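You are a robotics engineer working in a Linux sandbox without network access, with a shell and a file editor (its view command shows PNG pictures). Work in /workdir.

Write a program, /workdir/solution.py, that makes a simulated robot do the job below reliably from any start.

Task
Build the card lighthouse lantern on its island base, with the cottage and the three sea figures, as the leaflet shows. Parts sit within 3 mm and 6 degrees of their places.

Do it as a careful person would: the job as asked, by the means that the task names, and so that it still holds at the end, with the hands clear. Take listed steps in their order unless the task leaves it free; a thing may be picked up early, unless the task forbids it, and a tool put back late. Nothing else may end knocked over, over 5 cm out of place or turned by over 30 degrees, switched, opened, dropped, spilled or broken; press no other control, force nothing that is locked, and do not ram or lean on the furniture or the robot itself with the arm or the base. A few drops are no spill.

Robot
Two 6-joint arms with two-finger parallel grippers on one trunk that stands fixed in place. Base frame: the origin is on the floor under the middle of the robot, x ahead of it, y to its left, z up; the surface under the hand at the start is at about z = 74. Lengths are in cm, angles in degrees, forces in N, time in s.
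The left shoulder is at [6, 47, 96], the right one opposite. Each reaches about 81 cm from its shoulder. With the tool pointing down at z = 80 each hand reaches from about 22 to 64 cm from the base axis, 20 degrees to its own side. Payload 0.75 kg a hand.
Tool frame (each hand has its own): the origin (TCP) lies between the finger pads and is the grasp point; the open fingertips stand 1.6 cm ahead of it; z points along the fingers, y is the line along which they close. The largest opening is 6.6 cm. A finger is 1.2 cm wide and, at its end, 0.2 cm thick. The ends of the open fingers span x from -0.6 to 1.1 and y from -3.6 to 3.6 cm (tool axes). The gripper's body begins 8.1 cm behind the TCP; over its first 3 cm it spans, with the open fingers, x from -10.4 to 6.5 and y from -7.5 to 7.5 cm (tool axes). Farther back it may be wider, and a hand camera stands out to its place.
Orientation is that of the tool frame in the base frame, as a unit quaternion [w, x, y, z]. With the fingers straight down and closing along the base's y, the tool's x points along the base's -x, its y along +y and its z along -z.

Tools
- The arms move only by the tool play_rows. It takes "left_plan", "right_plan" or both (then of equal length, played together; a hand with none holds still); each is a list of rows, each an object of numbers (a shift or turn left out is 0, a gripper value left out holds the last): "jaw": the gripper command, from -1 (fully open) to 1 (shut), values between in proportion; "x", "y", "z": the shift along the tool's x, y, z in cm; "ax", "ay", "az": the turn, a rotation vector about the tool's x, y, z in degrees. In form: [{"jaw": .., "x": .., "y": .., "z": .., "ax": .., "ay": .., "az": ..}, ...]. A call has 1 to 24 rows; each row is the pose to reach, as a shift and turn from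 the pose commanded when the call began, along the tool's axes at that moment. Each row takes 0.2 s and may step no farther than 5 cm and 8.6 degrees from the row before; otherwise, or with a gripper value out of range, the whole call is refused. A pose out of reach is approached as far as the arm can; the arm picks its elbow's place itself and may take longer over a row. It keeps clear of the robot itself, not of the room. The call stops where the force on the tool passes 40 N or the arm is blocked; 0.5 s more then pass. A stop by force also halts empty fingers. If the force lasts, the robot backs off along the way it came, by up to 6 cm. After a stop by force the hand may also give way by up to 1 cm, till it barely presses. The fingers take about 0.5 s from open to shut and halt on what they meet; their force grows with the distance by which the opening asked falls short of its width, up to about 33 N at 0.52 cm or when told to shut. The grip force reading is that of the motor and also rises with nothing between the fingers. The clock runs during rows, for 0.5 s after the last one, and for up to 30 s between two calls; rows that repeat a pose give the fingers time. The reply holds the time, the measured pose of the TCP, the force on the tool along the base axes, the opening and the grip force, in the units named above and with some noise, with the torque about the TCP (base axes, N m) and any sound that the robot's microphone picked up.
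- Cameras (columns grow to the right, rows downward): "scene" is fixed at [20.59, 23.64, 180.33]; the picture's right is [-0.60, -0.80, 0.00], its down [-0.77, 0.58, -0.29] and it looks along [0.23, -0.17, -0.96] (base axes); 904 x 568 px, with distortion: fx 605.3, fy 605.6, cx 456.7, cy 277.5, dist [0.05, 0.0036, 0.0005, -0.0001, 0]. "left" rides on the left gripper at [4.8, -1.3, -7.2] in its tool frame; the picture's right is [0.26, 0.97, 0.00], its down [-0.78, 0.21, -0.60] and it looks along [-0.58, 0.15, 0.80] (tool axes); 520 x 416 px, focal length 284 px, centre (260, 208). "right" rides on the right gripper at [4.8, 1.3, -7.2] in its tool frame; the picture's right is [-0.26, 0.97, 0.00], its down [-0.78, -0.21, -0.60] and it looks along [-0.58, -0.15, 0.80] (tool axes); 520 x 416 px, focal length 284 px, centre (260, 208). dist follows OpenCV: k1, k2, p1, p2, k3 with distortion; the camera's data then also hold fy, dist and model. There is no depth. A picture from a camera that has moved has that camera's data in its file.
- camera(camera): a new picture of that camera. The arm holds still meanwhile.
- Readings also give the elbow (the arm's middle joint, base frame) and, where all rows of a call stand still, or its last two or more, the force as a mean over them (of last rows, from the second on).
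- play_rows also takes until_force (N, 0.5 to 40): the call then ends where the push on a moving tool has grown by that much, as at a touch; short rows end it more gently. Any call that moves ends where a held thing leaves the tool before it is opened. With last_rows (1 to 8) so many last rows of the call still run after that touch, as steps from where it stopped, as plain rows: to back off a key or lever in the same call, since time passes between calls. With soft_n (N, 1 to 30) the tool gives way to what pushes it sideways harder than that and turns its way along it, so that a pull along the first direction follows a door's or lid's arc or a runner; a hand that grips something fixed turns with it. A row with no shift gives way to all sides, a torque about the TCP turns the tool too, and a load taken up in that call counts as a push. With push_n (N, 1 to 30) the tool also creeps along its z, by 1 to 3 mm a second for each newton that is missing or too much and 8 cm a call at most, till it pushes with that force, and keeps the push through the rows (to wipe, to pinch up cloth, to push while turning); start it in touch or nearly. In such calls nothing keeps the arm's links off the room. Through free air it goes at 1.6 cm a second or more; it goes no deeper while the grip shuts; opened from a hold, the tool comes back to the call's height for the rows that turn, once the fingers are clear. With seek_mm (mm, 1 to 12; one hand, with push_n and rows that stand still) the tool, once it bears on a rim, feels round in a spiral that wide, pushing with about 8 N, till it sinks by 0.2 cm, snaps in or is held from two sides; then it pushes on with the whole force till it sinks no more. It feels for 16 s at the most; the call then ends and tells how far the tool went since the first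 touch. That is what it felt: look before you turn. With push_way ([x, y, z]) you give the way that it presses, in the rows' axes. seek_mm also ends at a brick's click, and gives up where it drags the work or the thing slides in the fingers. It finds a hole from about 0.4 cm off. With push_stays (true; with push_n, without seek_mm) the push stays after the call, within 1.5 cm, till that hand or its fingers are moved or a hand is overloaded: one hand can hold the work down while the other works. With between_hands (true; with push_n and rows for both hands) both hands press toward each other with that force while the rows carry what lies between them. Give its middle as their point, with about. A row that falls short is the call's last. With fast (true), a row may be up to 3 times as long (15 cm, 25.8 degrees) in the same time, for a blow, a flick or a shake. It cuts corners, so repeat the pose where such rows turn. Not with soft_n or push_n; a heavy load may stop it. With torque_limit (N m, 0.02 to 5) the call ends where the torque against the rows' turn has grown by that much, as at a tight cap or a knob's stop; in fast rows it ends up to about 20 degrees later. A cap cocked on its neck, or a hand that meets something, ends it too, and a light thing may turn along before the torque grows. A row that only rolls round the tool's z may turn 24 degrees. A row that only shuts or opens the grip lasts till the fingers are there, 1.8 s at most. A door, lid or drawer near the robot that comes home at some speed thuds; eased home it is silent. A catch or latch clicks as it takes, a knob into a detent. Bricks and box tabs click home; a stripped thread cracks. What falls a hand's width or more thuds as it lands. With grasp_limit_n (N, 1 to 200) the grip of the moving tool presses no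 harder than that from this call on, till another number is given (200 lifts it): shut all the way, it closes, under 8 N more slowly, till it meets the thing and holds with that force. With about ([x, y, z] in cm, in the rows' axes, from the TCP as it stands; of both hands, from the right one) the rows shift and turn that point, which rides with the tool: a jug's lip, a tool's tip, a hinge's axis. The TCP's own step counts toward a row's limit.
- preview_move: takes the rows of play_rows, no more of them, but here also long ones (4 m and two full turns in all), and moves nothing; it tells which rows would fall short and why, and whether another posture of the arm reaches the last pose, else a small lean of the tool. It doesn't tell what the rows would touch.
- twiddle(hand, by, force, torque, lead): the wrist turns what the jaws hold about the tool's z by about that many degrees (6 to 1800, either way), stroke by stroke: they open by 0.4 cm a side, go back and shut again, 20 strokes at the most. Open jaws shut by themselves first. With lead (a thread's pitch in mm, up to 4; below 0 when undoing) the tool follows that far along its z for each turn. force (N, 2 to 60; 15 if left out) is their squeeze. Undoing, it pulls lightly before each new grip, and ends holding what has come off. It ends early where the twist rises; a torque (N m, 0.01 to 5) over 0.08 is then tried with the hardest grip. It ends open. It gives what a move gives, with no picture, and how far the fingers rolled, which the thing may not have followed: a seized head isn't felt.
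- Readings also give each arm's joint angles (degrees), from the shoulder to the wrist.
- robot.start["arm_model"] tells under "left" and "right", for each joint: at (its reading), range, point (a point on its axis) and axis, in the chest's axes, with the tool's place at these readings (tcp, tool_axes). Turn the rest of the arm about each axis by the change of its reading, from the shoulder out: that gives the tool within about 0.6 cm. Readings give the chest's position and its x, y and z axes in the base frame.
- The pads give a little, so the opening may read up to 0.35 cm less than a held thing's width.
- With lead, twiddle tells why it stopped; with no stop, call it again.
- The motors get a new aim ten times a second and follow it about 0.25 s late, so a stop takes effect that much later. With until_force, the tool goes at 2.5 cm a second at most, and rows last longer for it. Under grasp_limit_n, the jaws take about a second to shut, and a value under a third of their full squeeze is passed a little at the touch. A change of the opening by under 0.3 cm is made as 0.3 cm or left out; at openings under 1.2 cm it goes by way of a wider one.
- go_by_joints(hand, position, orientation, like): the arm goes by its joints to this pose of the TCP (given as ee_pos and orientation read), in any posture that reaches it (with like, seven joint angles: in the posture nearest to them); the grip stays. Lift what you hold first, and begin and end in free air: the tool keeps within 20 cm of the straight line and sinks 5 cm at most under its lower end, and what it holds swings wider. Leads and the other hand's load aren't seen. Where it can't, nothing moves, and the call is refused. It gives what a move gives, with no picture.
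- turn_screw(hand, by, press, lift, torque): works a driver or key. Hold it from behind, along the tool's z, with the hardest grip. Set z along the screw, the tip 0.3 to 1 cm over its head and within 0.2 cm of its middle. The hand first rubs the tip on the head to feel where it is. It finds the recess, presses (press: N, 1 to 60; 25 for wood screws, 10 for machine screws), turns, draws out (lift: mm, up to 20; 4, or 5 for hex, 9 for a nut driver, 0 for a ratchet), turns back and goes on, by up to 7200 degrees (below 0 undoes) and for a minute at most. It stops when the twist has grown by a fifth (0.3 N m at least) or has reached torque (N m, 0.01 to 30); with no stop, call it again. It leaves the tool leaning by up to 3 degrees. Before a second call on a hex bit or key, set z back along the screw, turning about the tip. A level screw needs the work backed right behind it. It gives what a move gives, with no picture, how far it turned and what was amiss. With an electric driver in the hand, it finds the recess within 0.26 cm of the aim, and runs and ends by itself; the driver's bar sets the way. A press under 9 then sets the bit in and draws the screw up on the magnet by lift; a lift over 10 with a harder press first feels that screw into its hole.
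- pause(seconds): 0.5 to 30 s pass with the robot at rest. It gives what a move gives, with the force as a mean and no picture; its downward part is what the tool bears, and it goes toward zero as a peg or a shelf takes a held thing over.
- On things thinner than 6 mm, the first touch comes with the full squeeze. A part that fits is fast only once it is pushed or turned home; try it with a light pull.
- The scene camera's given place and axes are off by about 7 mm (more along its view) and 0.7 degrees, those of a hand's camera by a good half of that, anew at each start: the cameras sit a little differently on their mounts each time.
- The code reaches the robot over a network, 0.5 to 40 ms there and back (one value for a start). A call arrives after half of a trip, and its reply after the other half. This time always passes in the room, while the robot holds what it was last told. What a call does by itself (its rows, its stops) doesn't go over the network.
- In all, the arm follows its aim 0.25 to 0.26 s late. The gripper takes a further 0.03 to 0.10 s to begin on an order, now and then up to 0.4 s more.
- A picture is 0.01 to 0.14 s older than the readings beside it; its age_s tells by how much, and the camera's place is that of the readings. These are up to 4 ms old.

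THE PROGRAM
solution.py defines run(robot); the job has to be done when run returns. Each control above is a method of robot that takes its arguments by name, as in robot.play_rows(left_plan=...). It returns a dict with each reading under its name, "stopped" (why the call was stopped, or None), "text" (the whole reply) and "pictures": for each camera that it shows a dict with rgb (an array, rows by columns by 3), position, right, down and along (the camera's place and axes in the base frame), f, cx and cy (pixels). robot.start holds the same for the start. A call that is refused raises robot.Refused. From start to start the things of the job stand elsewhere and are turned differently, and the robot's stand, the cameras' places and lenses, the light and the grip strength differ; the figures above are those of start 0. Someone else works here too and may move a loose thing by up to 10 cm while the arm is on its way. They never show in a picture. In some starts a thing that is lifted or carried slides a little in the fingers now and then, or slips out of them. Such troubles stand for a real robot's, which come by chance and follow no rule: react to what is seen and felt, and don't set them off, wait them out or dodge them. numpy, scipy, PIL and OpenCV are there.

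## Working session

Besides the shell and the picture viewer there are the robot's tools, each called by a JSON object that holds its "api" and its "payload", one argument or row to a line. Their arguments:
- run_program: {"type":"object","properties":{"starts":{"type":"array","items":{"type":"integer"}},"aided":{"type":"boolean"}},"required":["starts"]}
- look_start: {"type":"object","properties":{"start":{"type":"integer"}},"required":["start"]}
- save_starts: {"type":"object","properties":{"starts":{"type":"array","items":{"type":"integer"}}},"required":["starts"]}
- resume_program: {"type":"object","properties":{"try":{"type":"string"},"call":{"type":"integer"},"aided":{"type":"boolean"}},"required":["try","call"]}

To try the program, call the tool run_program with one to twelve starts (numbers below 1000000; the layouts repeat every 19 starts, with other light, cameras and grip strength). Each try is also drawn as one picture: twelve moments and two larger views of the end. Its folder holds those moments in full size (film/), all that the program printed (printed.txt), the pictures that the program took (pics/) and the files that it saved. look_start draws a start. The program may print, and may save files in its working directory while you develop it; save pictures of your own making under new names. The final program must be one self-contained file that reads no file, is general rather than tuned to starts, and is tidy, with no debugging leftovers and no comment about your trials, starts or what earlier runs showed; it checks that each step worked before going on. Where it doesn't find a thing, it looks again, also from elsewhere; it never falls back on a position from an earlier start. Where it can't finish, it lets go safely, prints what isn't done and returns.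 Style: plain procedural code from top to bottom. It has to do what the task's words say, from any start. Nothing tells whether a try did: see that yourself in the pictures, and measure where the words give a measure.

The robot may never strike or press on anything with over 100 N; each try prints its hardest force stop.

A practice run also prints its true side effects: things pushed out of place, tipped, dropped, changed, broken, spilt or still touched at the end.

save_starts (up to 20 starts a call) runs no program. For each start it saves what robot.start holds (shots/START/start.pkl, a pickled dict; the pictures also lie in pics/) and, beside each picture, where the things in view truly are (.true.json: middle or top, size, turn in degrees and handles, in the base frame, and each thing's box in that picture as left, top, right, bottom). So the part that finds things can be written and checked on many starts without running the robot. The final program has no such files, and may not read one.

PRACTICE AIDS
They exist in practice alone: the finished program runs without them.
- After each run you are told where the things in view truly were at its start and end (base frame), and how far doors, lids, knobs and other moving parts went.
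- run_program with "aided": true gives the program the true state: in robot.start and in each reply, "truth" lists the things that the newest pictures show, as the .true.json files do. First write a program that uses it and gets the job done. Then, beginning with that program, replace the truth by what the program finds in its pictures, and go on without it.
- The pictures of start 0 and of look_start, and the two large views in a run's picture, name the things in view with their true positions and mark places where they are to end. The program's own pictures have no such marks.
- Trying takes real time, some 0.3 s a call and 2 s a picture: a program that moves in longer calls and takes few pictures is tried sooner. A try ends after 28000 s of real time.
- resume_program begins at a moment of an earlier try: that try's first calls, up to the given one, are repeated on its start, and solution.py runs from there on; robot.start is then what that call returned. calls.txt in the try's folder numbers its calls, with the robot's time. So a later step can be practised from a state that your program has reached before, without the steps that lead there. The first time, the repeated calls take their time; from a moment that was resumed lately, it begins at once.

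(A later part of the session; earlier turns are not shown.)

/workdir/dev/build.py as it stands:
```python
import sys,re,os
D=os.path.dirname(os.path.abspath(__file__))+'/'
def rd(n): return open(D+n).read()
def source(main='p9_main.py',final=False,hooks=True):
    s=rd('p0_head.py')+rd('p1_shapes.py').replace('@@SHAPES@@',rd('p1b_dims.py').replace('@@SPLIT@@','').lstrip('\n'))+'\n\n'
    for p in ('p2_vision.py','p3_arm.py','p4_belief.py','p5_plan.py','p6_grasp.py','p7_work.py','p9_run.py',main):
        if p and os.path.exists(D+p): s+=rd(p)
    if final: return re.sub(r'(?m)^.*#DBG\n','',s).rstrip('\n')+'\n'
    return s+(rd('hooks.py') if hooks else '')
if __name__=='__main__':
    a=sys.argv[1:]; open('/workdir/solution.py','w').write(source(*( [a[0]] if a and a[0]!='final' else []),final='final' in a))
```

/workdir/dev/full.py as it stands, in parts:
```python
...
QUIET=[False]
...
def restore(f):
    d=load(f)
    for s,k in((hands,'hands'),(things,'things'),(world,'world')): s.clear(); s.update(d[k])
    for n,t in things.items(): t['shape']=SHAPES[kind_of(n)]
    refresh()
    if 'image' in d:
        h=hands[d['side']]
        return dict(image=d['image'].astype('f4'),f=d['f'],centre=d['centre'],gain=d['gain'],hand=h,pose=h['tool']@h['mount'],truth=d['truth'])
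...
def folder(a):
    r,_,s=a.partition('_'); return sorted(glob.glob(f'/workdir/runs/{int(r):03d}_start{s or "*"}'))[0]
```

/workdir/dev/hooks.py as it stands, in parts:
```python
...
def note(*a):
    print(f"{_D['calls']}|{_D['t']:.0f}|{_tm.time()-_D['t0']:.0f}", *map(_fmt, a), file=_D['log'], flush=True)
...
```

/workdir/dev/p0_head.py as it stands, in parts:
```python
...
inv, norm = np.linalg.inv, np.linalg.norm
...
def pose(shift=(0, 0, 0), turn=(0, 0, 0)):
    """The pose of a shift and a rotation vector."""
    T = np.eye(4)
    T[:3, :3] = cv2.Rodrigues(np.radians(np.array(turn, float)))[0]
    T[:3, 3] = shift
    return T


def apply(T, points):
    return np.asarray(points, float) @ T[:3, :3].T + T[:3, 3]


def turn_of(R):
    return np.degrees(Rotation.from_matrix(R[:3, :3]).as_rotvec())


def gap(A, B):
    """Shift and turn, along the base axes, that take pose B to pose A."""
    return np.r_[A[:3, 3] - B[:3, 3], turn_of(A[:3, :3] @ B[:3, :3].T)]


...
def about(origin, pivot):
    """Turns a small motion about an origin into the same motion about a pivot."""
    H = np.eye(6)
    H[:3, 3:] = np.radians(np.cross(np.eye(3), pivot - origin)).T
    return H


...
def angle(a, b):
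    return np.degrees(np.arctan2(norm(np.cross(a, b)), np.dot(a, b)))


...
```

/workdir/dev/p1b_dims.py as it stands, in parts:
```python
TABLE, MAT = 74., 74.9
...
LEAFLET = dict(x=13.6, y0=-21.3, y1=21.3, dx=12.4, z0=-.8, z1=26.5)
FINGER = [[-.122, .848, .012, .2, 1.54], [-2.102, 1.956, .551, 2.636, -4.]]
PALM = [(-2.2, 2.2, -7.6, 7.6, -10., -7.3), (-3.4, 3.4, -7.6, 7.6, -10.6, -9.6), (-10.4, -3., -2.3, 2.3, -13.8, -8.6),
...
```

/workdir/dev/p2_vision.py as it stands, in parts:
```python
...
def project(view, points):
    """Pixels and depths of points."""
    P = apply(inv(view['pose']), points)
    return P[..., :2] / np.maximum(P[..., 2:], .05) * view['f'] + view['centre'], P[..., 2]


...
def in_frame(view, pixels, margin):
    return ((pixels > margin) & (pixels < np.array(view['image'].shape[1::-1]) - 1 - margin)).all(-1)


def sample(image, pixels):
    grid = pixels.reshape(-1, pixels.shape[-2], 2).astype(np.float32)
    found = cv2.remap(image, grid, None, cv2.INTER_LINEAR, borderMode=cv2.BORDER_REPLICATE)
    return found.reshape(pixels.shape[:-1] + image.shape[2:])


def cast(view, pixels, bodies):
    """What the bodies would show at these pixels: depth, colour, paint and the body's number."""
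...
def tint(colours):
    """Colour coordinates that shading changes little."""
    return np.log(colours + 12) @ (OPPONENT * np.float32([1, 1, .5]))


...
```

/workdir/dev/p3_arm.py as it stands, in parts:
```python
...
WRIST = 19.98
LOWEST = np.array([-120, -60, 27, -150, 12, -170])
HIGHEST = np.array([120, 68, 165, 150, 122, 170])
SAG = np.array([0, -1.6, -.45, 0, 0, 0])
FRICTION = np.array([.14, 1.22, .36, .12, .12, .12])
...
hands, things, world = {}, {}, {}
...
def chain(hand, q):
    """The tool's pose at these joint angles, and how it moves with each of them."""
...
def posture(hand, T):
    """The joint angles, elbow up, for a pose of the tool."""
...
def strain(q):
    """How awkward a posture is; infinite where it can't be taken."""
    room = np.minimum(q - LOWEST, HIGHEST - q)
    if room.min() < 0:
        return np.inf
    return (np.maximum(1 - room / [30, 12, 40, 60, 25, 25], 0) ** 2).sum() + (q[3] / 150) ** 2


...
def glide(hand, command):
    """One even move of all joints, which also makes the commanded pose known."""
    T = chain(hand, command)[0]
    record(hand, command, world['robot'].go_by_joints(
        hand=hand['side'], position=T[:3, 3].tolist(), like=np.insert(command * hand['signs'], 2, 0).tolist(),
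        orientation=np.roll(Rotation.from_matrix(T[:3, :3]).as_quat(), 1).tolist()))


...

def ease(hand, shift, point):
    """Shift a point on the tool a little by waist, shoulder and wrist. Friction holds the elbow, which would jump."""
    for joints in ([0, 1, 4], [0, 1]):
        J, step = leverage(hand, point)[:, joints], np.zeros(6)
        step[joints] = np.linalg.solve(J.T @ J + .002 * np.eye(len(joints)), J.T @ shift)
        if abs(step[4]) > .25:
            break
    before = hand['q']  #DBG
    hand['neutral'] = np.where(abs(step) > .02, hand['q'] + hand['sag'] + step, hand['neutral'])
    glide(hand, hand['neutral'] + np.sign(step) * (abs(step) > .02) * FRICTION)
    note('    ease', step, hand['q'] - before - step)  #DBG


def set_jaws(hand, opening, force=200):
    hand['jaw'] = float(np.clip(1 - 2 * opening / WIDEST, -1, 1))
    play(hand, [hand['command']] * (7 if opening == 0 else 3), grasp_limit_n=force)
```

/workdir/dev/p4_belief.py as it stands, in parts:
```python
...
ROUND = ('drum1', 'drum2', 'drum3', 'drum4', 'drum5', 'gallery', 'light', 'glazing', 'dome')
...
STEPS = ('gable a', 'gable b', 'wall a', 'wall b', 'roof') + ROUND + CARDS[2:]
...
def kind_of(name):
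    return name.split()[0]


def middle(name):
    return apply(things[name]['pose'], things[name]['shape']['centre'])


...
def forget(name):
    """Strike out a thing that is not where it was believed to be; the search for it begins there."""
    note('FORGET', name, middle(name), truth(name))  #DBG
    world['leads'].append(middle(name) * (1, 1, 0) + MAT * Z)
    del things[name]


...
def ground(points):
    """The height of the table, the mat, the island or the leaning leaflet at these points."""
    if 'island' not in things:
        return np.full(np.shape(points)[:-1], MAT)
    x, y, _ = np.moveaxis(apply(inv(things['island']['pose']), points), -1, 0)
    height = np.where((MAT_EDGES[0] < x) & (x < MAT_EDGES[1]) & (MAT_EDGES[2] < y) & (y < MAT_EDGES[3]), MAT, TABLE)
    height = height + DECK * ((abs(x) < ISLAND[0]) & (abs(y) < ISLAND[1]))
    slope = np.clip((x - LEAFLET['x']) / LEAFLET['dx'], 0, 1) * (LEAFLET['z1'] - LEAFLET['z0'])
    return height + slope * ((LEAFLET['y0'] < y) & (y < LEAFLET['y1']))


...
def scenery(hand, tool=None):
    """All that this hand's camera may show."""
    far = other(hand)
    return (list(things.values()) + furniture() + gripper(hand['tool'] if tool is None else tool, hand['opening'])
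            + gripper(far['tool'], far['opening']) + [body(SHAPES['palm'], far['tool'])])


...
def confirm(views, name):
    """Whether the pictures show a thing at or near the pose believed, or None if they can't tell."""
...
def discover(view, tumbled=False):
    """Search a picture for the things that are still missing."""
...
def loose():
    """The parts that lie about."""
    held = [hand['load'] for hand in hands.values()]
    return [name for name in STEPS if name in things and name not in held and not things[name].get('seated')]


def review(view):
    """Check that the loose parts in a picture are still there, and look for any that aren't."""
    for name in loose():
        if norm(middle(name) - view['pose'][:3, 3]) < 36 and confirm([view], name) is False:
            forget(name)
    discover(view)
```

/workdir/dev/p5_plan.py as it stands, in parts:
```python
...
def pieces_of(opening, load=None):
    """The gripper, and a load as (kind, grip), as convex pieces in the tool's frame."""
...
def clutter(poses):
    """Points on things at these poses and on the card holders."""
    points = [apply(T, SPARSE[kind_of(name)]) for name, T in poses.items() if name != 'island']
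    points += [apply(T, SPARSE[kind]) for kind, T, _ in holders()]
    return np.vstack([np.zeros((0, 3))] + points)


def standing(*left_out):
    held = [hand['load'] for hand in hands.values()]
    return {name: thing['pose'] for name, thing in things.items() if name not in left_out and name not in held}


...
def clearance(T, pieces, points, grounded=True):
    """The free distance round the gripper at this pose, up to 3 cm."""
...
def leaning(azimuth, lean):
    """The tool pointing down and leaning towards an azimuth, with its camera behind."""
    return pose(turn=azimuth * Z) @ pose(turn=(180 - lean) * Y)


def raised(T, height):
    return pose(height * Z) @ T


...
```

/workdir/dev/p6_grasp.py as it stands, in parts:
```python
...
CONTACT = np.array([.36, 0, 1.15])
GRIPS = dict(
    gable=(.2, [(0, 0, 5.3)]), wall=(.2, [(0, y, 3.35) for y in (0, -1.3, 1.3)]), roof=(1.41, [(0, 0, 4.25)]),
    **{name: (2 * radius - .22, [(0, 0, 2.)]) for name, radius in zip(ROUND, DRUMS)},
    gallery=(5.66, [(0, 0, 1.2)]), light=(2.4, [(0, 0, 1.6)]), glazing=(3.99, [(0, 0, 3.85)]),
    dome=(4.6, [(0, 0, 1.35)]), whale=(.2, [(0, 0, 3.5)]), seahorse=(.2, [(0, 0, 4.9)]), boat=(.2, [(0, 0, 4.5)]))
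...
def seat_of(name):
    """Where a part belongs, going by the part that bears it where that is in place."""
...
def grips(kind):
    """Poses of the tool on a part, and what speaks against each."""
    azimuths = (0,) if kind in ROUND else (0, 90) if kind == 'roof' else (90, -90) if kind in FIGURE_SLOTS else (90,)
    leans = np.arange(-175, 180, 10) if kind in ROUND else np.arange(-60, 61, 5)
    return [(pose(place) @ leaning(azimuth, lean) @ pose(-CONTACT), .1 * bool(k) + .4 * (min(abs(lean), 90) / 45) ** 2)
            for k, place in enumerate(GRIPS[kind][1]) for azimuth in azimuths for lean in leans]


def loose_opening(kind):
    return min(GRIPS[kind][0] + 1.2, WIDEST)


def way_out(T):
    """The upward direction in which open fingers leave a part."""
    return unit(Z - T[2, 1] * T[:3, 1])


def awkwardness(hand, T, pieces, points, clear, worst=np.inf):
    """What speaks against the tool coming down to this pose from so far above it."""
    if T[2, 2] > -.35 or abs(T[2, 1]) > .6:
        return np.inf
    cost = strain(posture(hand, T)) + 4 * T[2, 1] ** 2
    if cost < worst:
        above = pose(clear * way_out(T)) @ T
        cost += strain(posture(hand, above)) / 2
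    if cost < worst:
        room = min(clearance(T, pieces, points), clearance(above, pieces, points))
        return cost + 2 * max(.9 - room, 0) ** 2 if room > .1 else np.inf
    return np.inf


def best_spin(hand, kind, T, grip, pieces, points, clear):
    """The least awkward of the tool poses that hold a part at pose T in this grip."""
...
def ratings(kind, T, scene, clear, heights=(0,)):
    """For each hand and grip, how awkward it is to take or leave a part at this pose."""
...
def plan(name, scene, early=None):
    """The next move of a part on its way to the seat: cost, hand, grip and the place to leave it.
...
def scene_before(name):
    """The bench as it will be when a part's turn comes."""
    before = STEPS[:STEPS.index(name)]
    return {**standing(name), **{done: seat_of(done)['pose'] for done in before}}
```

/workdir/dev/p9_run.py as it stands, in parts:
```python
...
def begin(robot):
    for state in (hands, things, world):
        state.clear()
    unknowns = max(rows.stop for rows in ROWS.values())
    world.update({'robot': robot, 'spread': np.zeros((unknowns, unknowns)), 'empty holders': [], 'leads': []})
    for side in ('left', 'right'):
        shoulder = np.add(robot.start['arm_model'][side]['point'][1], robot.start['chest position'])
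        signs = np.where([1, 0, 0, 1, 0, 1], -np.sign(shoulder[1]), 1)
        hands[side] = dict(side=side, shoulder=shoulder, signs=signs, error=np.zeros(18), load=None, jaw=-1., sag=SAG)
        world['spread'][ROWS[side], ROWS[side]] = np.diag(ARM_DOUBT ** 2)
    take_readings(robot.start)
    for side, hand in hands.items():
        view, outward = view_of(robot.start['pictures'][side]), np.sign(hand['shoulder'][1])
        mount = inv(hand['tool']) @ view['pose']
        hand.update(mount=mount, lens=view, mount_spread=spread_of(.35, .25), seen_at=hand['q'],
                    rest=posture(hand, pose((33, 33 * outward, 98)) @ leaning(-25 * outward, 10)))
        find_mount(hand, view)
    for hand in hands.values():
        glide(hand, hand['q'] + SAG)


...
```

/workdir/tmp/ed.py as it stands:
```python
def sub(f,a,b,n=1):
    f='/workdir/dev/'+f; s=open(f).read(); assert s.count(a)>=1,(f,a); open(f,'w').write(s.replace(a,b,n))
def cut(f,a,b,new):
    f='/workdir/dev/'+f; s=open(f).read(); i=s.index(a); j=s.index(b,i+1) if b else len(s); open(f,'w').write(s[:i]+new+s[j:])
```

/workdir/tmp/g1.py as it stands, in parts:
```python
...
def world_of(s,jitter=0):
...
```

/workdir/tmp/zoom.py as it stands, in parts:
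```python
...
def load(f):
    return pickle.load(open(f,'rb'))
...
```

```bash
cd /workdir; export OMP_NUM_THREADS=1 OPENBLAS_NUM_THREADS=1; cat tmp/g1.py; python - <<'E'
import json,glob
for s in range(19):
    t=json.load(open(glob.glob(f'shots/{s}/pics/*scene*.true.json')[0]))
    t=t if isinstance(t,list) else t.get('things',t)
    print(s,[(x['name'].split()[0][:9]+x['name'].split()[-1][:3],x['centre'],x.get('tilt')) for x in t if x['centre'][0]>68 or x['centre'][0]<31 or (x.get('tilt',0)>30 and 'figure' not in x['name'] and 'cottage' not in x['name'])])
E
```

```text
import sys; sys.path.insert(0,'/workdir/dev')
from full import *
from core import NAME
def world_of(s,jitter=0):
    T={}
    for f in glob.glob(f'/workdir/shots/{s}/pics/*.true.json'):
        j=json.load(open(f)); j=j if isinstance(j,list) else j.get('things',j)
        for t in j: T[(NAME.get(t['name'],t['name']),tuple(t['centre']))]=t
    g=min([c for n,c in T if n=='gable'],key=lambda c:c[1]); K=pose((g[0]-8,g[1]+28.5,MAT))
    things.clear(); world.update({'spread':np.zeros((200,200)),'empty holders':[],'leads':[]})
    for side,y in (('left',47),('right',-47)): hands[side]=dict(side=side,shoulder=np.array([6,y,96.]),error=np.zeros(18),load=None,opening=6.6)
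    believe('island',K,0,0)
    for n,p in {'gable a':(8,-28.5),'gable b':(8,-19),'wall a':(.5,-28.4),'wall b':(.5,-18.4),'whale':(-7.5,-19),'seahorse':(-7.5,-28.5),'boat':(-15.5,-20)}.items():
        believe(n,K@pose((*p,0)),0,0); things[n]['racked']=True
    for (n,c),t in T.items():
        if n in ROUND or n=='roof':
            R=pose(turn=(t['yaw']+90)*Z) if n=='roof' else pose(turn=t['yaw']*Z)@pose(turn=90*Y) if t['tilt']>80 else pose(turn=(0 if c[1]<28 and c[0]<45 else 0)*Z)@pose(turn=t['tilt']*(-Y if c[0]<34 else -X))
            believe(n,pose(np.array(c)-apply(R,SHAPES[n]['centre']))@R,0,0)
if __name__=='__main__':
  for s in map(int,sys.argv[1:]):
    world_of(s); out=[]; t0=time.time()
    for n in STEPS:
        c,h,G,pl=plan(n,scene_before(n))
        st=norm(pl['pose']-seat_of(n)['pose'])>.01
        out.append(f"{n.replace(' ','')[:6]}:{h['side'][0].upper()}{angle(-Z,G[:3,2])*np.sign(-G[2,0]):.0f}={c:.1f}{'*' if st else ''}")
    print(s,f'{time.time()-t0:.0f}s',' '.join(out),flush=True)
0 [('towergal', [30.5, 30.7, 75.5], 15)]
1 [('lanterndom', [30.2, 8.9, 76.0], 5)]
2 [('narrowestdru', [74.6, 26.8, 75.6], 0)]
3 [('narrowdru', [70.4, 35.3, 75.6], 0), ('batterylig', [30.4, -12.3, 75.9], 25), ('lanterngla', [73.8, 25.6, 76.0], 0)]
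4 [('towergal', [28.3, 16.1, 75.9], 0)]
5 [('narrowdru', [30.5, 12.1, 76.2], 15), ('lanterngla', [72.8, 28.7, 76.0], 0)]
6 [('mediumdru', [27.8, 16.2, 76.5], 0), ('narrowestdru', [28.6, 2.8, 76.5], 0), ('lanterndom', [28.7, -7.0, 76.8], 0), ('cottageroo', [29.9, -18.0, 77.3], 2)]
7 [('mediumdru', [73.2, 26.1, 75.6], 0), ('lanterndom', [30.9, 10.9, 76.4], 36)]
8 [('batterylig', [29.0, -10.0, 75.5], 0)]
9 [('mediumdru', [71.2, 27.9, 75.6], 0)]
10 [('narrowestdru', [76.3, 25.4, 75.6], 0), ('batterylig', [29.6, 9.3, 75.5], 0)]
11 [('narrowestdru', [28.8, 10.7, 76.5], 0), ('cottageroo', [29.8, -9.2, 77.4], 0)]
12 [('lanterndom', [30.7, -4.2, 76.4], 26)]
13 [('narrowdru', [30.9, 12.6, 76.2], 18), ('batterylig', [67.0, 26.0, 75.2], 90)]
14 [('narrowestdru', [71.8, 30.3, 75.6], 0)]
15 [('batterylig', [29.9, -15.1, 75.5], 0)]
16 [('widedru', [69.2, 34.3, 75.6], 0), ('lanterndom', [30.6, 9.6, 76.3], 24)]
17 []
18 [('widedru', [30.9, 37.9, 75.6], 0), ('narrowdru', [28.1, 22.0, 76.5], 0)]
```

```bash
cd /workdir; export OMP_NUM_THREADS=1 OPENBLAS_NUM_THREADS=1; cat > tmp/g2.py <<'E'
from g1 import *
for s,n in ((10,'drum5'),(2,'drum5'),(7,'drum3'),(3,'glazing')):
    world_of(s); h=hands['left']; P=things[n]['pose']; print(s,P[:3,3],things['island']['pose'][:3,3])
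    pieces,points=pieces_of(loose_opening(n)),clutter(scene_before(n))
    for lean in range(40,76,5):
        row=[]
        for az in range(-40,21,5):
            T=P@pose(GRIPS[n][1][0])@leaning(az,lean)@pose(-CONTACT)
            q=posture(h,T); r=min(clearance(T,pieces,points),clearance(raised(T,4),pieces,points))
            row.append(f'{q[2]:3.0f}/{q[1]:2.0f}/{r:4.1f}' if q[2]>12 else '     -     ')
        print(lean,' '.join(row))
E
cd tmp; python g2.py | cut -c1-170
```

```text
10 [76.3 25.4 74. ] [52.5 -2.  74.9]
40      -           -           -       17/79/ 1.3  21/77/ 1.3  21/77/-1.1  18/79/-2.4      -           -           -           -           -           -     
45  18/80/ 1.3  28/75/ 1.3  33/73/ 1.3  36/71/ 1.3  37/71/ 1.3  37/71/ 0.0  36/71/-1.2  33/72/-2.6  29/75/-4.0  21/79/-5.5      -           -           -     
50  33/74/ 1.3  38/71/ 1.3  42/70/ 1.3  44/69/ 1.3  45/68/ 1.3  45/68/ 1.3  44/68/-0.2  42/69/-1.5  39/71/-2.9  34/73/-4.4  26/77/-10.7      -           -     
55  40/72/ 1.1  45/70/ 1.1  48/68/ 1.1  50/67/ 1.1  51/67/ 1.1  51/67/ 1.1  50/67/ 0.7  48/68/-0.6  45/69/-2.0  41/71/-4.2  35/75/-10.5  24/80/-12.6      -     
60  45/71/ 0.3  49/69/ 0.3  52/68/ 0.3  54/67/ 0.3  55/66/ 0.3  55/66/ 0.3  54/67/ 0.3  53/68/ 0.2  50/69/-1.2  46/71/-4.9  40/74/-10.7  31/78/-12.3      -     
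65  48/71/-0.6  52/70/-0.6  55/68/-0.6  57/67/-0.6  58/67/-0.6  58/67/-0.6  57/67/-0.6  55/68/-0.6  53/69/-0.6  48/71/-5.7  43/74/-10.6  35/78/-11.8  19/85/-13.1
70  49/72/-1.5  54/71/-1.5  57/69/-1.5  59/68/-1.5  60/68/-1.5  60/68/-1.5  59/68/-1.5  57/69/-1.5  54/70/-1.5  50/72/-6.3  45/75/-10.9  37/78/-12.2  22/85/-13.5
75  50/74/-2.3  54/72/-2.3  57/71/-2.3  59/70/-2.3  60/69/-2.3  60/69/-2.3  59/70/-2.3  58/71/-2.3  55/72/-2.3  51/74/-6.9  45/76/-11.4  37/80/-12.6  22/87/-13.9
2 [74.6 26.8 74. ] [52.5 -2.  74.9]
40  31/72/ 1.3  36/70/ 1.3  39/68/ 1.3  41/67/ 1.3  42/67/ 1.3  43/67/ 1.3  42/67/ 1.3  40/68/ 1.3  38/69/-1.5  34/71/-2.9  27/74/-4.5      -           -     
45  41/69/ 1.3  45/67/ 1.3  48/66/ 1.3  50/65/ 1.3  50/64/ 1.3  51/64/ 1.3  50/64/ 1.3  49/65/ 1.3  46/66/-0.3  43/68/-1.8  38/70/-3.3  31/74/-4.9  17/81/-6.5
50  47/67/ 1.3  51/65/ 1.3  54/64/ 1.3  55/63/ 1.3  56/63/ 1.3  57/63/ 1.3  56/63/ 1.3  55/64/ 1.3  52/65/ 0.8  49/66/-0.7  45/68/-2.3  39/71/-3.9  30/75/-5.6
55  52/66/ 1.1  56/65/ 1.1  58/63/ 0.9  60/63/ 0.6  61/62/ 0.6  61/62/ 0.6  60/62/ 0.6  59/63/ 0.6  57/64/ 0.9  54/65/ 0.2  50/67/-1.4  44/70/-3.0  36/74/-5.2
60  55/66/ 0.3  59/65/ 0.3  62/63/-0.0  63/63/-0.3  64/62/-0.3  64/62/-0.3  64/62/-0.3  62/63/-0.3  60/64/-0.0  57/65/-0.3  53/67/-0.6  48/70/-2.3  40/73/-5.6
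65  58/67/-0.6  61/65/-0.6  64/64/-1.0  66/63/-1.0  67/63/-1.3  67/63/-1.3  66/63/-1.3  65/64/-1.3  62/65/-1.0  59/66/-1.3  55/68/-1.3  50/71/-1.7  43/74/-6.1
70  59/68/-1.5  63/67/-1.5  65/65/-1.8  67/65/-2.0  68/64/-2.0  68/64/-2.0  68/64/-2.0  66/65/-2.0  64/66/-2.0  61/67/-2.0  56/69/-2.0  51/72/-2.2  44/75/-6.8
75  59/70/-2.3  63/68/-2.3  66/67/-2.8  67/66/-2.8  68/66/-2.9  69/66/-2.9  68/66/-2.9  67/67/-2.9  64/68/-2.8  61/69/-2.9  57/71/-2.9  51/74/-2.9  43/77/-7.6
7 [73.2 26.1 74. ] [52.5 -2.  74.9]
40  42/67/ 1.3  45/66/ 1.3  47/64/ 1.3  49/64/ 1.3  50/63/ 1.3  50/63/ 1.3  49/64/ 1.3  48/64/ 1.3  45/65/ 1.3  42/67/ 0.1  38/69/-1.4  31/72/-4.8  19/78/-7.1
45  49/65/ 1.3  52/63/ 1.3  54/62/ 1.3  56/62/ 1.3  56/61/ 1.3  57/61/ 1.3  56/62/ 1.3  54/62/ 1.3  52/63/ 1.3  49/65/ 1.3  45/67/-0.3  40/69/-4.7  32/73/-6.8
50  54/64/ 1.1  57/62/ 1.1  60/61/ 1.1  61/61/ 1.1  62/60/ 1.1  62/60/ 1.1  61/61/ 1.1  60/61/ 1.1  58/62/ 1.1  55/64/ 1.1  51/65/-1.3  46/68/-4.7  39/71/-6.6
55  58/63/ 0.2  61/62/ 0.2  64/61/ 0.2  65/60/ 0.2  66/60/ 0.2  66/60/ 0.2  65/60/ 0.2  64/61/ 0.2  62/62/ 0.2  59/63/ 0.2  55/65/-1.5  50/67/-5.1  43/70/-6.9
60  61/64/-0.6  64/62/-0.6  67/61/-0.6  68/60/-0.6  69/60/-0.6  69/60/-0.6  68/60/-0.6  67/61/-0.6  65/62/-0.6  62/63/-0.6  58/65/-2.2  53/67/-5.1  46/70/-6.8
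65  63/64/-0.6  66/63/-1.5  69/62/-1.5  70/61/-1.5  71/61/-1.5  71/61/-1.5  70/61/-1.5  69/62/-1.5  67/63/-1.5  64/64/-1.5  60/66/-3.0  55/68/-5.2  48/71/-6.6
70  64/66/-2.2  68/64/-2.4  70/63/-2.4  72/63/-2.4  72/62/-2.4  72/62/-2.4  72/63/-2.4  70/63/-2.4  68/64/-2.4  65/66/-2.4  61/67/-3.5  56/70/-5.6  49/73/-7.0
75  65/68/-2.3  68/66/-3.1  70/65/-3.2  72/64/-3.2  73/64/-3.2  73/64/-3.2  72/64/-3.2  71/65/-3.2  68/66/-3.2  65/67/-3.2  61/69/-4.0  56/72/-6.0  49/75/-7.4
3 [73.8  25.6  74.03] [52.5 -2.  74.9]
40  37/68/ 3.0  41/66/ 3.0  43/64/ 3.0  45/64/ 3.0  46/63/ 3.0  46/63/ 3.0  45/64/ 3.0  43/65/ 3.0  41/66/ 2.2  37/68/ 0.7  31/70/-0.8  22/75/-3.9      -     
45  46/65/ 3.0  49/63/ 3.0  51/62/ 3.0  53/61/ 3.0  54/61/ 3.0  54/61/ 3.0  53/61/ 3.0  51/62/ 3.0  49/63/ 3.0  46/65/ 1.9  41/67/-0.5  35/70/-3.8  24/75/-5.9
50  52/63/ 3.0  55/62/ 3.0  57/60/ 3.0  59/60/ 3.0  59/59/ 3.0  59/59/ 3.0  59/60/ 3.0  57/60/ 3.0  55/62/ 3.0  52/63/ 2.9  47/65/-0.6  42/68/-4.4  34/72/-6.2
55  56/62/ 2.8  59/61/ 2.5  62/60/ 2.1  63/59/ 2.1  64/59/ 2.1  64/59/ 2.1  63/59/ 2.1  62/60/ 2.1  59/61/ 2.1  56/62/ 2.1  52/64/-1.2  47/67/-4.3  40/70/-5.9
60  60/62/ 1.8  63/61/ 1.5  65/60/ 1.2  66/59/ 1.2  67/59/ 1.2  67/59/ 1.2  66/59/ 1.2  65/60/ 1.2  63/61/ 1.2  60/62/ 1.2  55/64/-1.9  50/67/-4.5  43/70/-5.9
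65  62/63/ 0.9  65/62/ 0.6  67/61/ 0.6  69/60/ 0.4  70/60/ 0.4  70/60/ 0.4  69/60/ 0.4  67/61/ 0.4  65/62/ 0.4  62/63/ 0.4  58/65/-2.3  52/67/-4.4  45/71/-5.7
70  63/64/-0.1  67/63/-0.1  69/62/-0.3  70/61/-0.5  71/61/-0.5  71/61/-0.5  70/61/-0.5  69/62/-0.5  67/63/-0.3  63/64/-0.5  59/66/-2.7  54/69/-4.7  47/72/-6.0
75  64/66/-0.9  67/64/-1.0  70/63/-1.2  71/63/-1.2  72/62/-1.2  72/62/-1.2  71/63/-1.2  70/63/-1.2  67/64/-1.2  64/66/-1.2  59/68/-3.2  54/70/-5.2  47/73/-6.5
```

```bash
cd /workdir/tmp; export OMP_NUM_THREADS=1 OPENBLAS_NUM_THREADS=1; python g1.py 10; python - <<'E'
from g1 import *
d=pickle.load(open('/workdir/shots/10/start.pkl','rb')); print(d['arm_model']['left']['range'], d['arm_model']['left']['at'])
world_of(10); n='drum5'; sc=scene_before(n)
f=ratings(n,things[n]['pose'],sc,4); g=seat_of(n); l=ratings(n,g['pose'],sc,g['clear'],g['drops'])
for k,(G,c) in enumerate(grips(n)):
    if min(f[0,k],l[0,k])<99: print(round(angle(-Z,G[:3,2])*np.sign(G[0,2])),round(f[0,k],2),round(l[0,k],2))
E
```

```text
10 4s gablea:R-35=0.6 gableb:R-30=0.5 walla:R40=1.7 wallb:R25=0.7 roof:R-30=0.4 drum1:L25=0.3 drum2:L-35=0.3 drum3:L25=0.4 drum4:L35=0.4 drum5:L-175=inf galler:L-35=0.3 light:L35=1.0 glazin:L35=0.5 dome:L35=0.5 whale:R-45=2.6 seahor:R-25=0.3 boat:R-10=0.0
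[[-175.0, 175.0], [-104.0, 70.0], [0.0, 0.0], [2.0, 178.0], [-175.0, 175.0], [-105.0, 126.0], [-175.0, 175.0]] [60.1, 13.9, 0.01, 69.24, 0.03, 97.66, 59.96]
-65 inf 0.8
-55 inf 0.58
-45 inf 0.35
-35 inf 0.19
-25 inf 0.58
25 inf 0.47
35 inf 0.14
45 inf 0.34
55 inf 0.57
65 inf 0.81
```

```bash
cd /workdir/dev; PYTHONPATH=../tmp python - <<'E'
from ed import *
sub('p3_arm.py',"LOWEST = np.array([-120, -60, 27, -150, 12, -170])\nHIGHEST = np.array([120, 68, 165, 150, 122, 170])","LOWEST = np.array([-120, -60, 27, -150, 9, -170])\nHIGHEST = np.array([120, 69.5, 165, 150, 122, 170])")
sub('p3_arm.py',"room / [30, 12, 40, 60, 25, 25]","room / [30, 13, 40, 60, 28, 25]")
sub('p4_belief.py',"""    \"\"\"The height of the table, the mat, the island or the leaning leaflet at these points.\"\"\"""","""    \"\"\"The height of the table, the mat, the island, the leaning leaflet or the robot's beam at these points.\"\"\"""")
sub('p4_belief.py',"""    return height + slope * ((LEAFLET['y0'] < y) & (y < LEAFLET['y1']))""","""    height = height + slope * ((LEAFLET['y0'] < y) & (y < LEAFLET['y1']))
    return np.where(np.asarray(points)[..., 0] < BEAM['front'], BEAM['top'], height)""")
sub('p1b_dims.py',"FINGER = [[","BEAM = dict(front=18.8, top=84.2)\nFINGER = [[")
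cut('p4_belief.py',"def review(view):","    discover(view)\n",'''def vanished(view, name):
    """Whether a picture shows the bare bench where a thing should be."""
    bodies = scenery(view['hand'])
    pixels = project(view, .8 * apply(things[name]['pose'], things[name]['shape']['points'][::3]) + .2 * middle(name))[0]
    pixels = pixels[in_frame(view, pixels, 3)][:, None]
    there, gone = (tint(cast(view, pixels, shown)[1]) for shown in (bodies, [b for b in bodies if b['name'] != name]))
    seen = tint(sample(view['image'], pixels))
    votes = (norm(seen - gone, axis=-1) < norm(seen - there, axis=-1))[norm(there - gone, axis=-1) > .15]
    note('  vanished', name, len(votes), votes.mean() if len(votes) else None)  #DBG
    return len(votes) > 20 and votes.mean() > .7


def review(view):
    """Check that the loose parts in a picture are still there, and look for any that aren't."""
    for name in loose():
        if norm(middle(name) - view['pose'][:3, 3]) < 36 and confirm([view], name) is False and vanished(view, name):
            forget(name)
''')
E
tail -25 p4_belief.py; cat ../tmp/ed.py
```

```text
    """The parts that lie about."""
    held = [hand['load'] for hand in hands.values()]
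    return [name for name in STEPS if name in things and name not in held and not things[name].get('seated')]


def vanished(view, name):
    """Whether a picture shows the bare bench where a thing should be."""
    bodies = scenery(view['hand'])
    pixels = project(view, .8 * apply(things[name]['pose'], things[name]['shape']['points'][::3]) + .2 * middle(name))[0]
    pixels = pixels[in_frame(view, pixels, 3)][:, None]
    there, gone = (tint(cast(view, pixels, shown)[1]) for shown in (bodies, [b for b in bodies if b['name'] != name]))
    seen = tint(sample(view['image'], pixels))
    votes = (norm(seen - gone, axis=-1) < norm(seen - there, axis=-1))[norm(there - gone, axis=-1) > .15]
    note('  vanished', name, len(votes), votes.mean() if len(votes) else None)  #DBG
    return len(votes) > 20 and votes.mean() > .7


def review(view):
    """Check that the loose parts in a picture are still there, and look for any that aren't."""
    for name in loose():
        if norm(middle(name) - view['pose'][:3, 3]) < 36 and confirm([view], name) is False and vanished(view, name):
            forget(name)
    discover(view)


def sub(f,a,b,n=1):
    f='/workdir/dev/'+f; s=open(f).read(); assert s.count(a)>=1,(f,a); open(f,'w').write(s.replace(a,b,n))
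def cut(f,a,b,new):
    f='/workdir/dev/'+f; s=open(f).read(); i=s.index(a); j=s.index(b,i+1) if b else len(s); open(f,'w').write(s[:i]+new+s[j:])
```

```bash
cd /workdir/tmp; export OMP_NUM_THREADS=1 OPENBLAS_NUM_THREADS=1; cat > v1.py <<'E'
import sys; sys.path.insert(0,'/workdir/dev')
import full
from full import *
import collections
R=collections.defaultdict(list); last=[None]
full.note=lambda *a: last.__setitem__(0,a)
rng=np.random.default_rng(0)
for r in ('21_0','21_2','21_5','21_9'):
    for f in sorted(glob.glob(folder(r)+'/s*.pk'))[8::3]:
        v=restore(f)
        if 'island' not in things: continue
        for n in loose():
            if norm(middle(n)-v['pose'][:3,3])>36: continue
            a=vanished(v,n)
            if last[0][2]>20: R[n.split()[0],'there'].append(last[0][3])
            if a: print(r,f[-7:],n,last[0][2:])
            if n in ROUND or n=='roof':
                P=things[n]['pose']; pts=clutter(standing())
                for _ in range(10):
                    s=np.r_[rng.normal(0,7,2),0]; c=middle(n)+s
                    if norm(pts[:,:2]-c[:2],axis=1).min()>4 and ground(c)<=MAT and c[0]>27:
                        things[n]['pose']=pose(s+(ground(c)-ground(middle(n)))*Z)@P; vanished(v,n); things[n]['pose']=P
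                        if last[0][2]>20: R[n,'ghost'].append(last[0][3])
                        break
for k,x in sorted(R.items()): print(k,len(x),np.percentile(x,[0,10,50,90,100]),np.mean(np.array(x)>.7).round(2))
E
python v1.py
```

```text
Traceback (most recent call last):
  File "/workdir/tmp/v1.py", line 22, in <module>
    things[n]['pose']=pose(s+(ground(c)-ground(middle(n)))*Z)@P; vanished(v,n); things[n]['pose']=P
                                                                 ~~~~~~~~^^^^^
  File "sol", line 1126, in vanished
  File "sol", line 399, in sample
cv2.error: OpenCV(4.12.0) /io/opencv/modules/imgproc/src/imgwarp.cpp:1703: error: (-215:Assertion failed) !_map1.empty() in function 'remap'
```

```bash
cd /workdir/dev; export OMP_NUM_THREADS=1 OPENBLAS_NUM_THREADS=1; PYTHONPATH=../tmp python - <<'E'
from ed import *
cut('p4_belief.py',"def vanished(view, name):","def review(view):",'''def vanished(view, name):
    """Whether a picture shows the bare bench where a thing should be."""
    bodies, points = scenery(view['hand']), apply(things[name]['pose'], things[name]['shape']['points'][::3])
    pixels = project(view, .8 * points[:, None] + .2 * middle(name))[0]
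    there, gone = (tint(cast(view, pixels, shown)[1]) for shown in (bodies, [b for b in bodies if b['name'] != name]))
    seen = tint(sample(view['image'], pixels))
    telling = in_frame(view, pixels, 3) & (norm(there - gone, axis=-1) > .15)
    votes = (norm(seen - gone, axis=-1) < norm(seen - there, axis=-1))[telling]
    note('  vanished', name, len(votes), votes.mean() if len(votes) else None)  #DBG
    return len(votes) > 20 and votes.mean() > .7


''')
E
cd ../tmp; python v1.py
```

```text
('boat', 'there') 13 [0.   0.   0.   0.17 0.22] 0.0
('dome', 'ghost') 39 [0.95 1.   1.   1.   1.  ] 1.0
('dome', 'there') 55 [0.   0.   0.   0.02 0.05] 0.0
('drum1', 'ghost') 17 [0.87 0.94 0.98 1.   1.  ] 1.0
('drum1', 'there') 16 [0.   0.   0.   0.1  0.16] 0.0
('drum2', 'ghost') 9 [0.89 0.92 0.98 1.   1.  ] 1.0
('drum2', 'there') 29 [0. 0. 0. 0. 0.] 0.0
('drum3', 'ghost') 16 [0.81 0.9  1.   1.   1.  ] 1.0
('drum3', 'there') 15 [0.   0.   0.   0.14 0.16] 0.0
('drum4', 'ghost') 28 [0.49 0.89 1.   1.   1.  ] 0.96
('drum4', 'there') 28 [0.   0.   0.   0.02 0.08] 0.0
('drum5', 'ghost') 29 [0.93 0.98 1.   1.   1.  ] 1.0
('drum5', 'there') 36 [0.   0.   0.   0.02 0.18] 0.0
('gable', 'there') 15 [0.02 0.17 0.25 0.5  0.58] 0.0
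('gallery', 'ghost') 14 [0.83 1.   1.   1.   1.  ] 1.0
('gallery', 'there') 11 [0.   0.   0.12 0.2  0.23] 0.0
('glazing', 'ghost') 3 [0.17 0.34 1.   1.   1.  ] 0.67
('glazing', 'there') 4 [0.06 0.09 0.19 0.25 0.27] 0.0
('light', 'ghost') 22 [1. 1. 1. 1. 1.] 1.0
('light', 'there') 27 [0.   0.   0.   0.25 0.37] 0.0
('roof', 'ghost') 28 [0.1  0.89 1.   1.   1.  ] 0.96
('roof', 'there') 31 [0.   0.   0.01 0.06 0.09] 0.0
('seahorse', 'there') 10 [0.   0.   0.   0.   0.01] 0.0
('wall', 'there') 41 [0.02 0.07 0.11 0.2  0.49] 0.0
('whale', 'there') 28 [0.   0.   0.01 0.2  0.25] 0.0
```

```bash
cd /workdir/dev; export OMP_NUM_THREADS=1 OPENBLAS_NUM_THREADS=1; PYTHONPATH=../tmp python - <<'E'
from ed import *
cut('p3_arm.py',"def ease(hand, shift, point):","def set_jaws",'''def nimble_step(hand, q, shift, point):
    """The turns of waist, shoulder and wrist that shift a point on the tool. The elbow would jump, so it stays."""
    T, motions = chain(hand, q)
    for joints in ([0, 1, 4], [0, 1]):
        J, step = (about(T[:3, 3], point) @ motions)[:3, joints], np.zeros(6)
        step[joints] = np.linalg.solve(J.T @ J + .002 * np.eye(len(joints)), J.T @ shift)
        if abs(step[4]) > .25:
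            break
    return step * (abs(step) > .02)


def ease(hand, shift, point):
    """Shift a point on the tool a little, while friction holds the joints that have no part in it."""
    step = nimble_step(hand, hand['q'], shift, point)
    before = hand['q']  #DBG
    hand['neutral'] = np.where(step, hand['q'] + hand['sag'] + step, hand['neutral'])
    glide(hand, hand['neutral'] + np.sign(step) * FRICTION)
    note('    ease', step, hand['q'] - before - step)  #DBG


''')
sub('p6_grasp.py',"leans = np.arange(-175, 180, 10) if kind in ROUND else np.arange(-60, 61, 5)","leans = np.r_[-175:-60:10, -60:61:5, 65:180:10] if kind in ROUND else np.r_[-60:61:5]")
sub('p6_grasp.py',"""    cost = strain(posture(hand, T)) + 4 * T[2, 1] ** 2
    if cost < worst:
        above = pose(clear * way_out(T)) @ T
        cost += strain(posture(hand, above)) / 2
""","""    cost = strain(posture(hand, T) - hand['error'][:6]) + 4 * T[2, 1] ** 2
    if cost < worst:
        above = pose(clear * way_out(T)) @ T
        cost += strain(posture(hand, above) - hand['error'][:6]) / 2
        cost += sum(2 * np.exp(-norm(gap(T, failed) / np.repeat([6, 25], 3)) ** 2) for failed in hand['failures'])
""")
sub('p9_run.py',"error=np.zeros(18), load=None, jaw=-1., sag=SAG)","error=np.zeros(18), load=None, jaw=-1., sag=SAG,\n                           failures=[])")
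E
cd ../tmp; sed -i "s/load=None,opening=6.6)/load=None,opening=6.6,failures=[])/" g1.py; cat > g3.py <<'E'
from g1 import *
QUIET[0]=True
for s in map(int,sys.argv[1:]):
    world_of(s); out=[]; t0=time.time()
    for n in STEPS:
        sc=scene_before(n); c,h,G,pl=plan(n,sc); k=kind_of(n)
        T=best_spin(h,k,things[n]['pose'],G,pieces_of(loose_opening(k)),clutter(sc),4)[1]
        q=posture(h,T); st=nimble_step(h,q,2.6*way_out(T),apply(T,CONTACT))
        d=(inv(pose(2.6*way_out(T))@T@pose(CONTACT))@chain(h,q+st)[0]@pose(CONTACT))
        out.append(f"{n.replace(' ','')[:6]}:{h['side'][0].upper()}{angle(-Z,G[:3,2]):.0f}={c:.1f}{'' if pl['final'] else '*'}"+(f"[{d[1,3]:.2f} {norm(d[:3,3]):.2f} {norm(turn_of(d)):.0f}]" if norm(d[:3,3])>.15 else ''))
    print(s,f'{time.time()-t0:.0f}s',' '.join(out),flush=True)
E
(python g3.py 0 1 2 3 4 5 6 7 8 9 > o1.txt &  python g3.py 10 11 12 13 14 15 16 17 18 > o2.txt; wait); cat o1.txt o2.txt
```

```text
0 6s gablea:R50=1.5 gableb:R35=0.9 walla:R50=3.8 wallb:R30=1.4 roof:R35=1.1 drum1:L20=0.1 drum2:L20=0.1 drum3:L25=0.3 drum4:L25=0.2 drum5:L25=0.2 galler:L30=0.2 light:L25=0.8 glazin:L30=0.3 dome:L30=0.3 whale:R20=2.9* seahor:R30=0.7 boat:R15=0.2
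1 6s gablea:R35=0.6 gableb:R25=0.5 walla:R40=1.6 wallb:R25=0.7 roof:R30=0.5 drum1:L30=0.5 drum2:L30=0.3 drum3:L30=0.3 drum4:L30=0.3 drum5:L35=0.4 galler:L35=0.5 light:L35=1.0 glazin:L35=0.4 dome:L40=0.4 whale:R45=2.6 seahor:R25=0.3 boat:R10=0.0
2 6s gablea:R35=0.6 gableb:R25=0.5 walla:R40=1.6 wallb:R25=0.7 roof:R35=0.7 drum1:L30=0.3 drum2:L30=0.2 drum3:L30=0.3 drum4:L30=0.3 drum5:L45=1.6 galler:L35=0.5 light:L35=1.0 glazin:L35=0.5 dome:L40=0.5 whale:R45=2.6 seahor:R25=0.3 boat:R10=0.0
3 6s gablea:R35=0.6 gableb:R25=0.5 walla:R40=1.6 wallb:R25=0.7 roof:R30=0.5 drum1:L30=0.2 drum2:L30=0.3 drum3:L30=0.3 drum4:L30=0.3 drum5:L35=0.3 galler:L35=0.5 light:L35=1.5 glazin:L45=1.1 dome:L40=0.4 whale:R45=2.6 seahor:R25=0.3 boat:R10=0.0
4 7s gablea:R15=0.1 gableb:R5=0.0 walla:R10=0.2 wallb:R5=0.0 roof:R5=0.2 drum1:L30=0.3 drum2:L30=0.3 drum3:L30=0.4 drum4:L30=0.3 drum5:R30=0.3 galler:L35=0.5 light:L35=1.0 glazin:L35=0.4 dome:L35=0.5 whale:R45=2.5 seahor:R10=0.0 boat:R0=0.0
5 7s gablea:R35=0.6 gableb:R25=0.5 walla:R40=1.6 wallb:R25=0.7 roof:R30=0.4 drum1:L30=0.2 drum2:L30=0.3 drum3:L30=0.3 drum4:L30=0.3 drum5:L35=0.4 galler:L35=0.5 light:L35=1.1 glazin:L40=0.7 dome:L35=0.5 whale:R45=2.6 seahor:R25=0.3 boat:R10=0.0
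6 8s gablea:R15=0.1 gableb:R5=0.0 walla:R10=0.2 wallb:R5=0.0 roof:R5=0.2 drum1:L30=0.3 drum2:L45=1.3 drum3:L30=0.3 drum4:L30=0.3 drum5:R30=0.3 galler:L35=0.6 light:L35=1.0 glazin:L40=0.4 dome:R35=0.4 whale:R45=2.5 seahor:R10=0.0 boat:R0=0.0
7 7s gablea:R35=0.6 gableb:R25=0.5 walla:R40=1.6 wallb:R25=0.7 roof:R30=0.4 drum1:L30=0.3 drum2:L30=0.3 drum3:L40=1.1 drum4:L30=0.3 drum5:L35=0.3 galler:L35=0.5 light:L35=1.0 glazin:L40=0.4 dome:L40=0.4 whale:R45=2.6 seahor:R25=0.3 boat:R10=0.0
8 7s gablea:R50=1.6 gableb:R40=0.9 walla:R50=3.8 wallb:R30=1.4 roof:R40=1.1 drum1:L20=0.1 drum2:L20=0.1 drum3:L25=0.2 drum4:L25=0.2 drum5:L25=0.2 galler:L25=0.4 light:L25=0.8 glazin:L30=0.2 dome:L30=0.3 whale:R20=2.9* seahor:R30=0.7 boat:R15=0.2
9 7s gablea:R35=0.6 gableb:R25=0.5 walla:R40=1.6 wallb:R25=0.7 roof:R30=0.4 drum1:L30=0.3 drum2:L30=0.3 drum3:L35=0.5 drum4:L30=0.3 drum5:L35=0.4 galler:L35=0.3 light:L175=inf[18.74 29.48 4] glazin:L35=0.4 dome:L35=0.5 whale:R45=2.6 seahor:R25=0.3 boat:R10=0.0
10 6s gablea:R35=0.6 gableb:R25=0.5 walla:R40=1.6 wallb:R25=0.7 roof:R30=0.4 drum1:L30=0.2 drum2:L30=0.3 drum3:L30=0.3 drum4:L30=0.3 drum5:L50=2.8 galler:L35=0.3 light:L35=1.0 glazin:L35=0.5 dome:L35=0.5 whale:R45=2.6 seahor:R25=0.3 boat:R10=0.0
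11 8s gablea:R35=0.7 gableb:R25=0.2 walla:R30=1.0 wallb:R20=0.6 roof:R30=0.4 drum1:L10=0.0 drum2:L15=0.1 drum3:L15=0.1 drum4:L15=0.1 drum5:L15=0.1 galler:L15=0.2 light:L45=2.8 glazin:L20=0.1 dome:L20=0.2 whale:L50=2.4 seahor:R25=0.3 boat:R10=0.0
12 6s gablea:R15=0.1 gableb:R15=0.2 walla:R15=0.4 wallb:R10=0.1 roof:R20=0.2 drum1:L45=1.3 drum2:R25=0.2 drum3:R35=0.7 drum4:L45=0.9 drum5:L45=1.0 galler:L45=1.3 light:R35=1.0 glazin:L50=1.3 dome:R35=0.3 whale:R45=2.4 seahor:R10=0.0 boat:R0=0.0
13 11s gablea:R35=0.6 gableb:R25=0.5 walla:R40=1.6 wallb:R25=0.7 roof:R30=0.6 drum1:L30=0.3 drum2:L30=0.3 drum3:L30=0.3 drum4:L30=0.3 drum5:L30=0.4 galler:L35=0.3 light:L105=6.7* glazin:L40=0.4 dome:L35=0.5 whale:R45=2.6 seahor:R25=0.3 boat:R10=0.0
14 6s gablea:R35=0.6 gableb:R25=0.5 walla:R40=1.6 wallb:R25=0.7 roof:R30=0.4 drum1:L30=0.2 drum2:L30=0.3 drum3:L30=0.3 drum4:L30=0.3 drum5:L35=0.5 galler:L35=0.5 light:L35=1.1 glazin:L35=0.4 dome:L35=0.5 whale:R45=2.6 seahor:R25=0.3 boat:R10=0.0
15 7s gablea:R35=0.6 gableb:R25=0.5 walla:R40=1.6 wallb:R25=0.7 roof:R30=0.6 drum1:L30=0.3 drum2:L30=0.3 drum3:L30=0.3 drum4:L30=0.3 drum5:L35=0.4 galler:L35=0.5 light:L35=1.1 glazin:L40=0.4 dome:L35=0.5 whale:R45=2.6 seahor:R25=0.3 boat:R10=0.0
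16 7s gablea:R35=0.6 gableb:R25=0.5 walla:R40=1.6 wallb:R25=0.7 roof:R30=0.4 drum1:L30=0.2 drum2:L30=0.3 drum3:L30=0.3 drum4:L30=0.3 drum5:L35=0.4 galler:L35=0.5 light:L35=1.0 glazin:L40=0.4 dome:L40=0.4 whale:R45=2.6 seahor:R25=0.3 boat:R10=0.0
17 7s gablea:R35=0.6 gableb:R25=0.5 walla:R40=1.6 wallb:R25=0.7 roof:R30=0.5 drum1:L30=0.3 drum2:L30=0.2 drum3:L30=0.3 drum4:L30=0.3 drum5:L35=0.4 galler:L35=0.3 light:L35=1.2 glazin:L40=0.4 dome:L35=0.4 whale:R45=2.6 seahor:R25=0.3 boat:R10=0.0
18 8s gablea:R25=0.3 gableb:R15=0.1 walla:R20=0.5 wallb:R15=0.1 roof:R25=0.2 drum1:L20=0.1 drum2:L20=0.1 drum3:L20=0.1 drum4:L25=0.2 drum5:L25=0.2 galler:L25=0.3 light:L25=0.8 glazin:L30=0.2 dome:L30=0.3 whale:R45=2.5 seahor:R15=0.1 boat:R0=0.0
```

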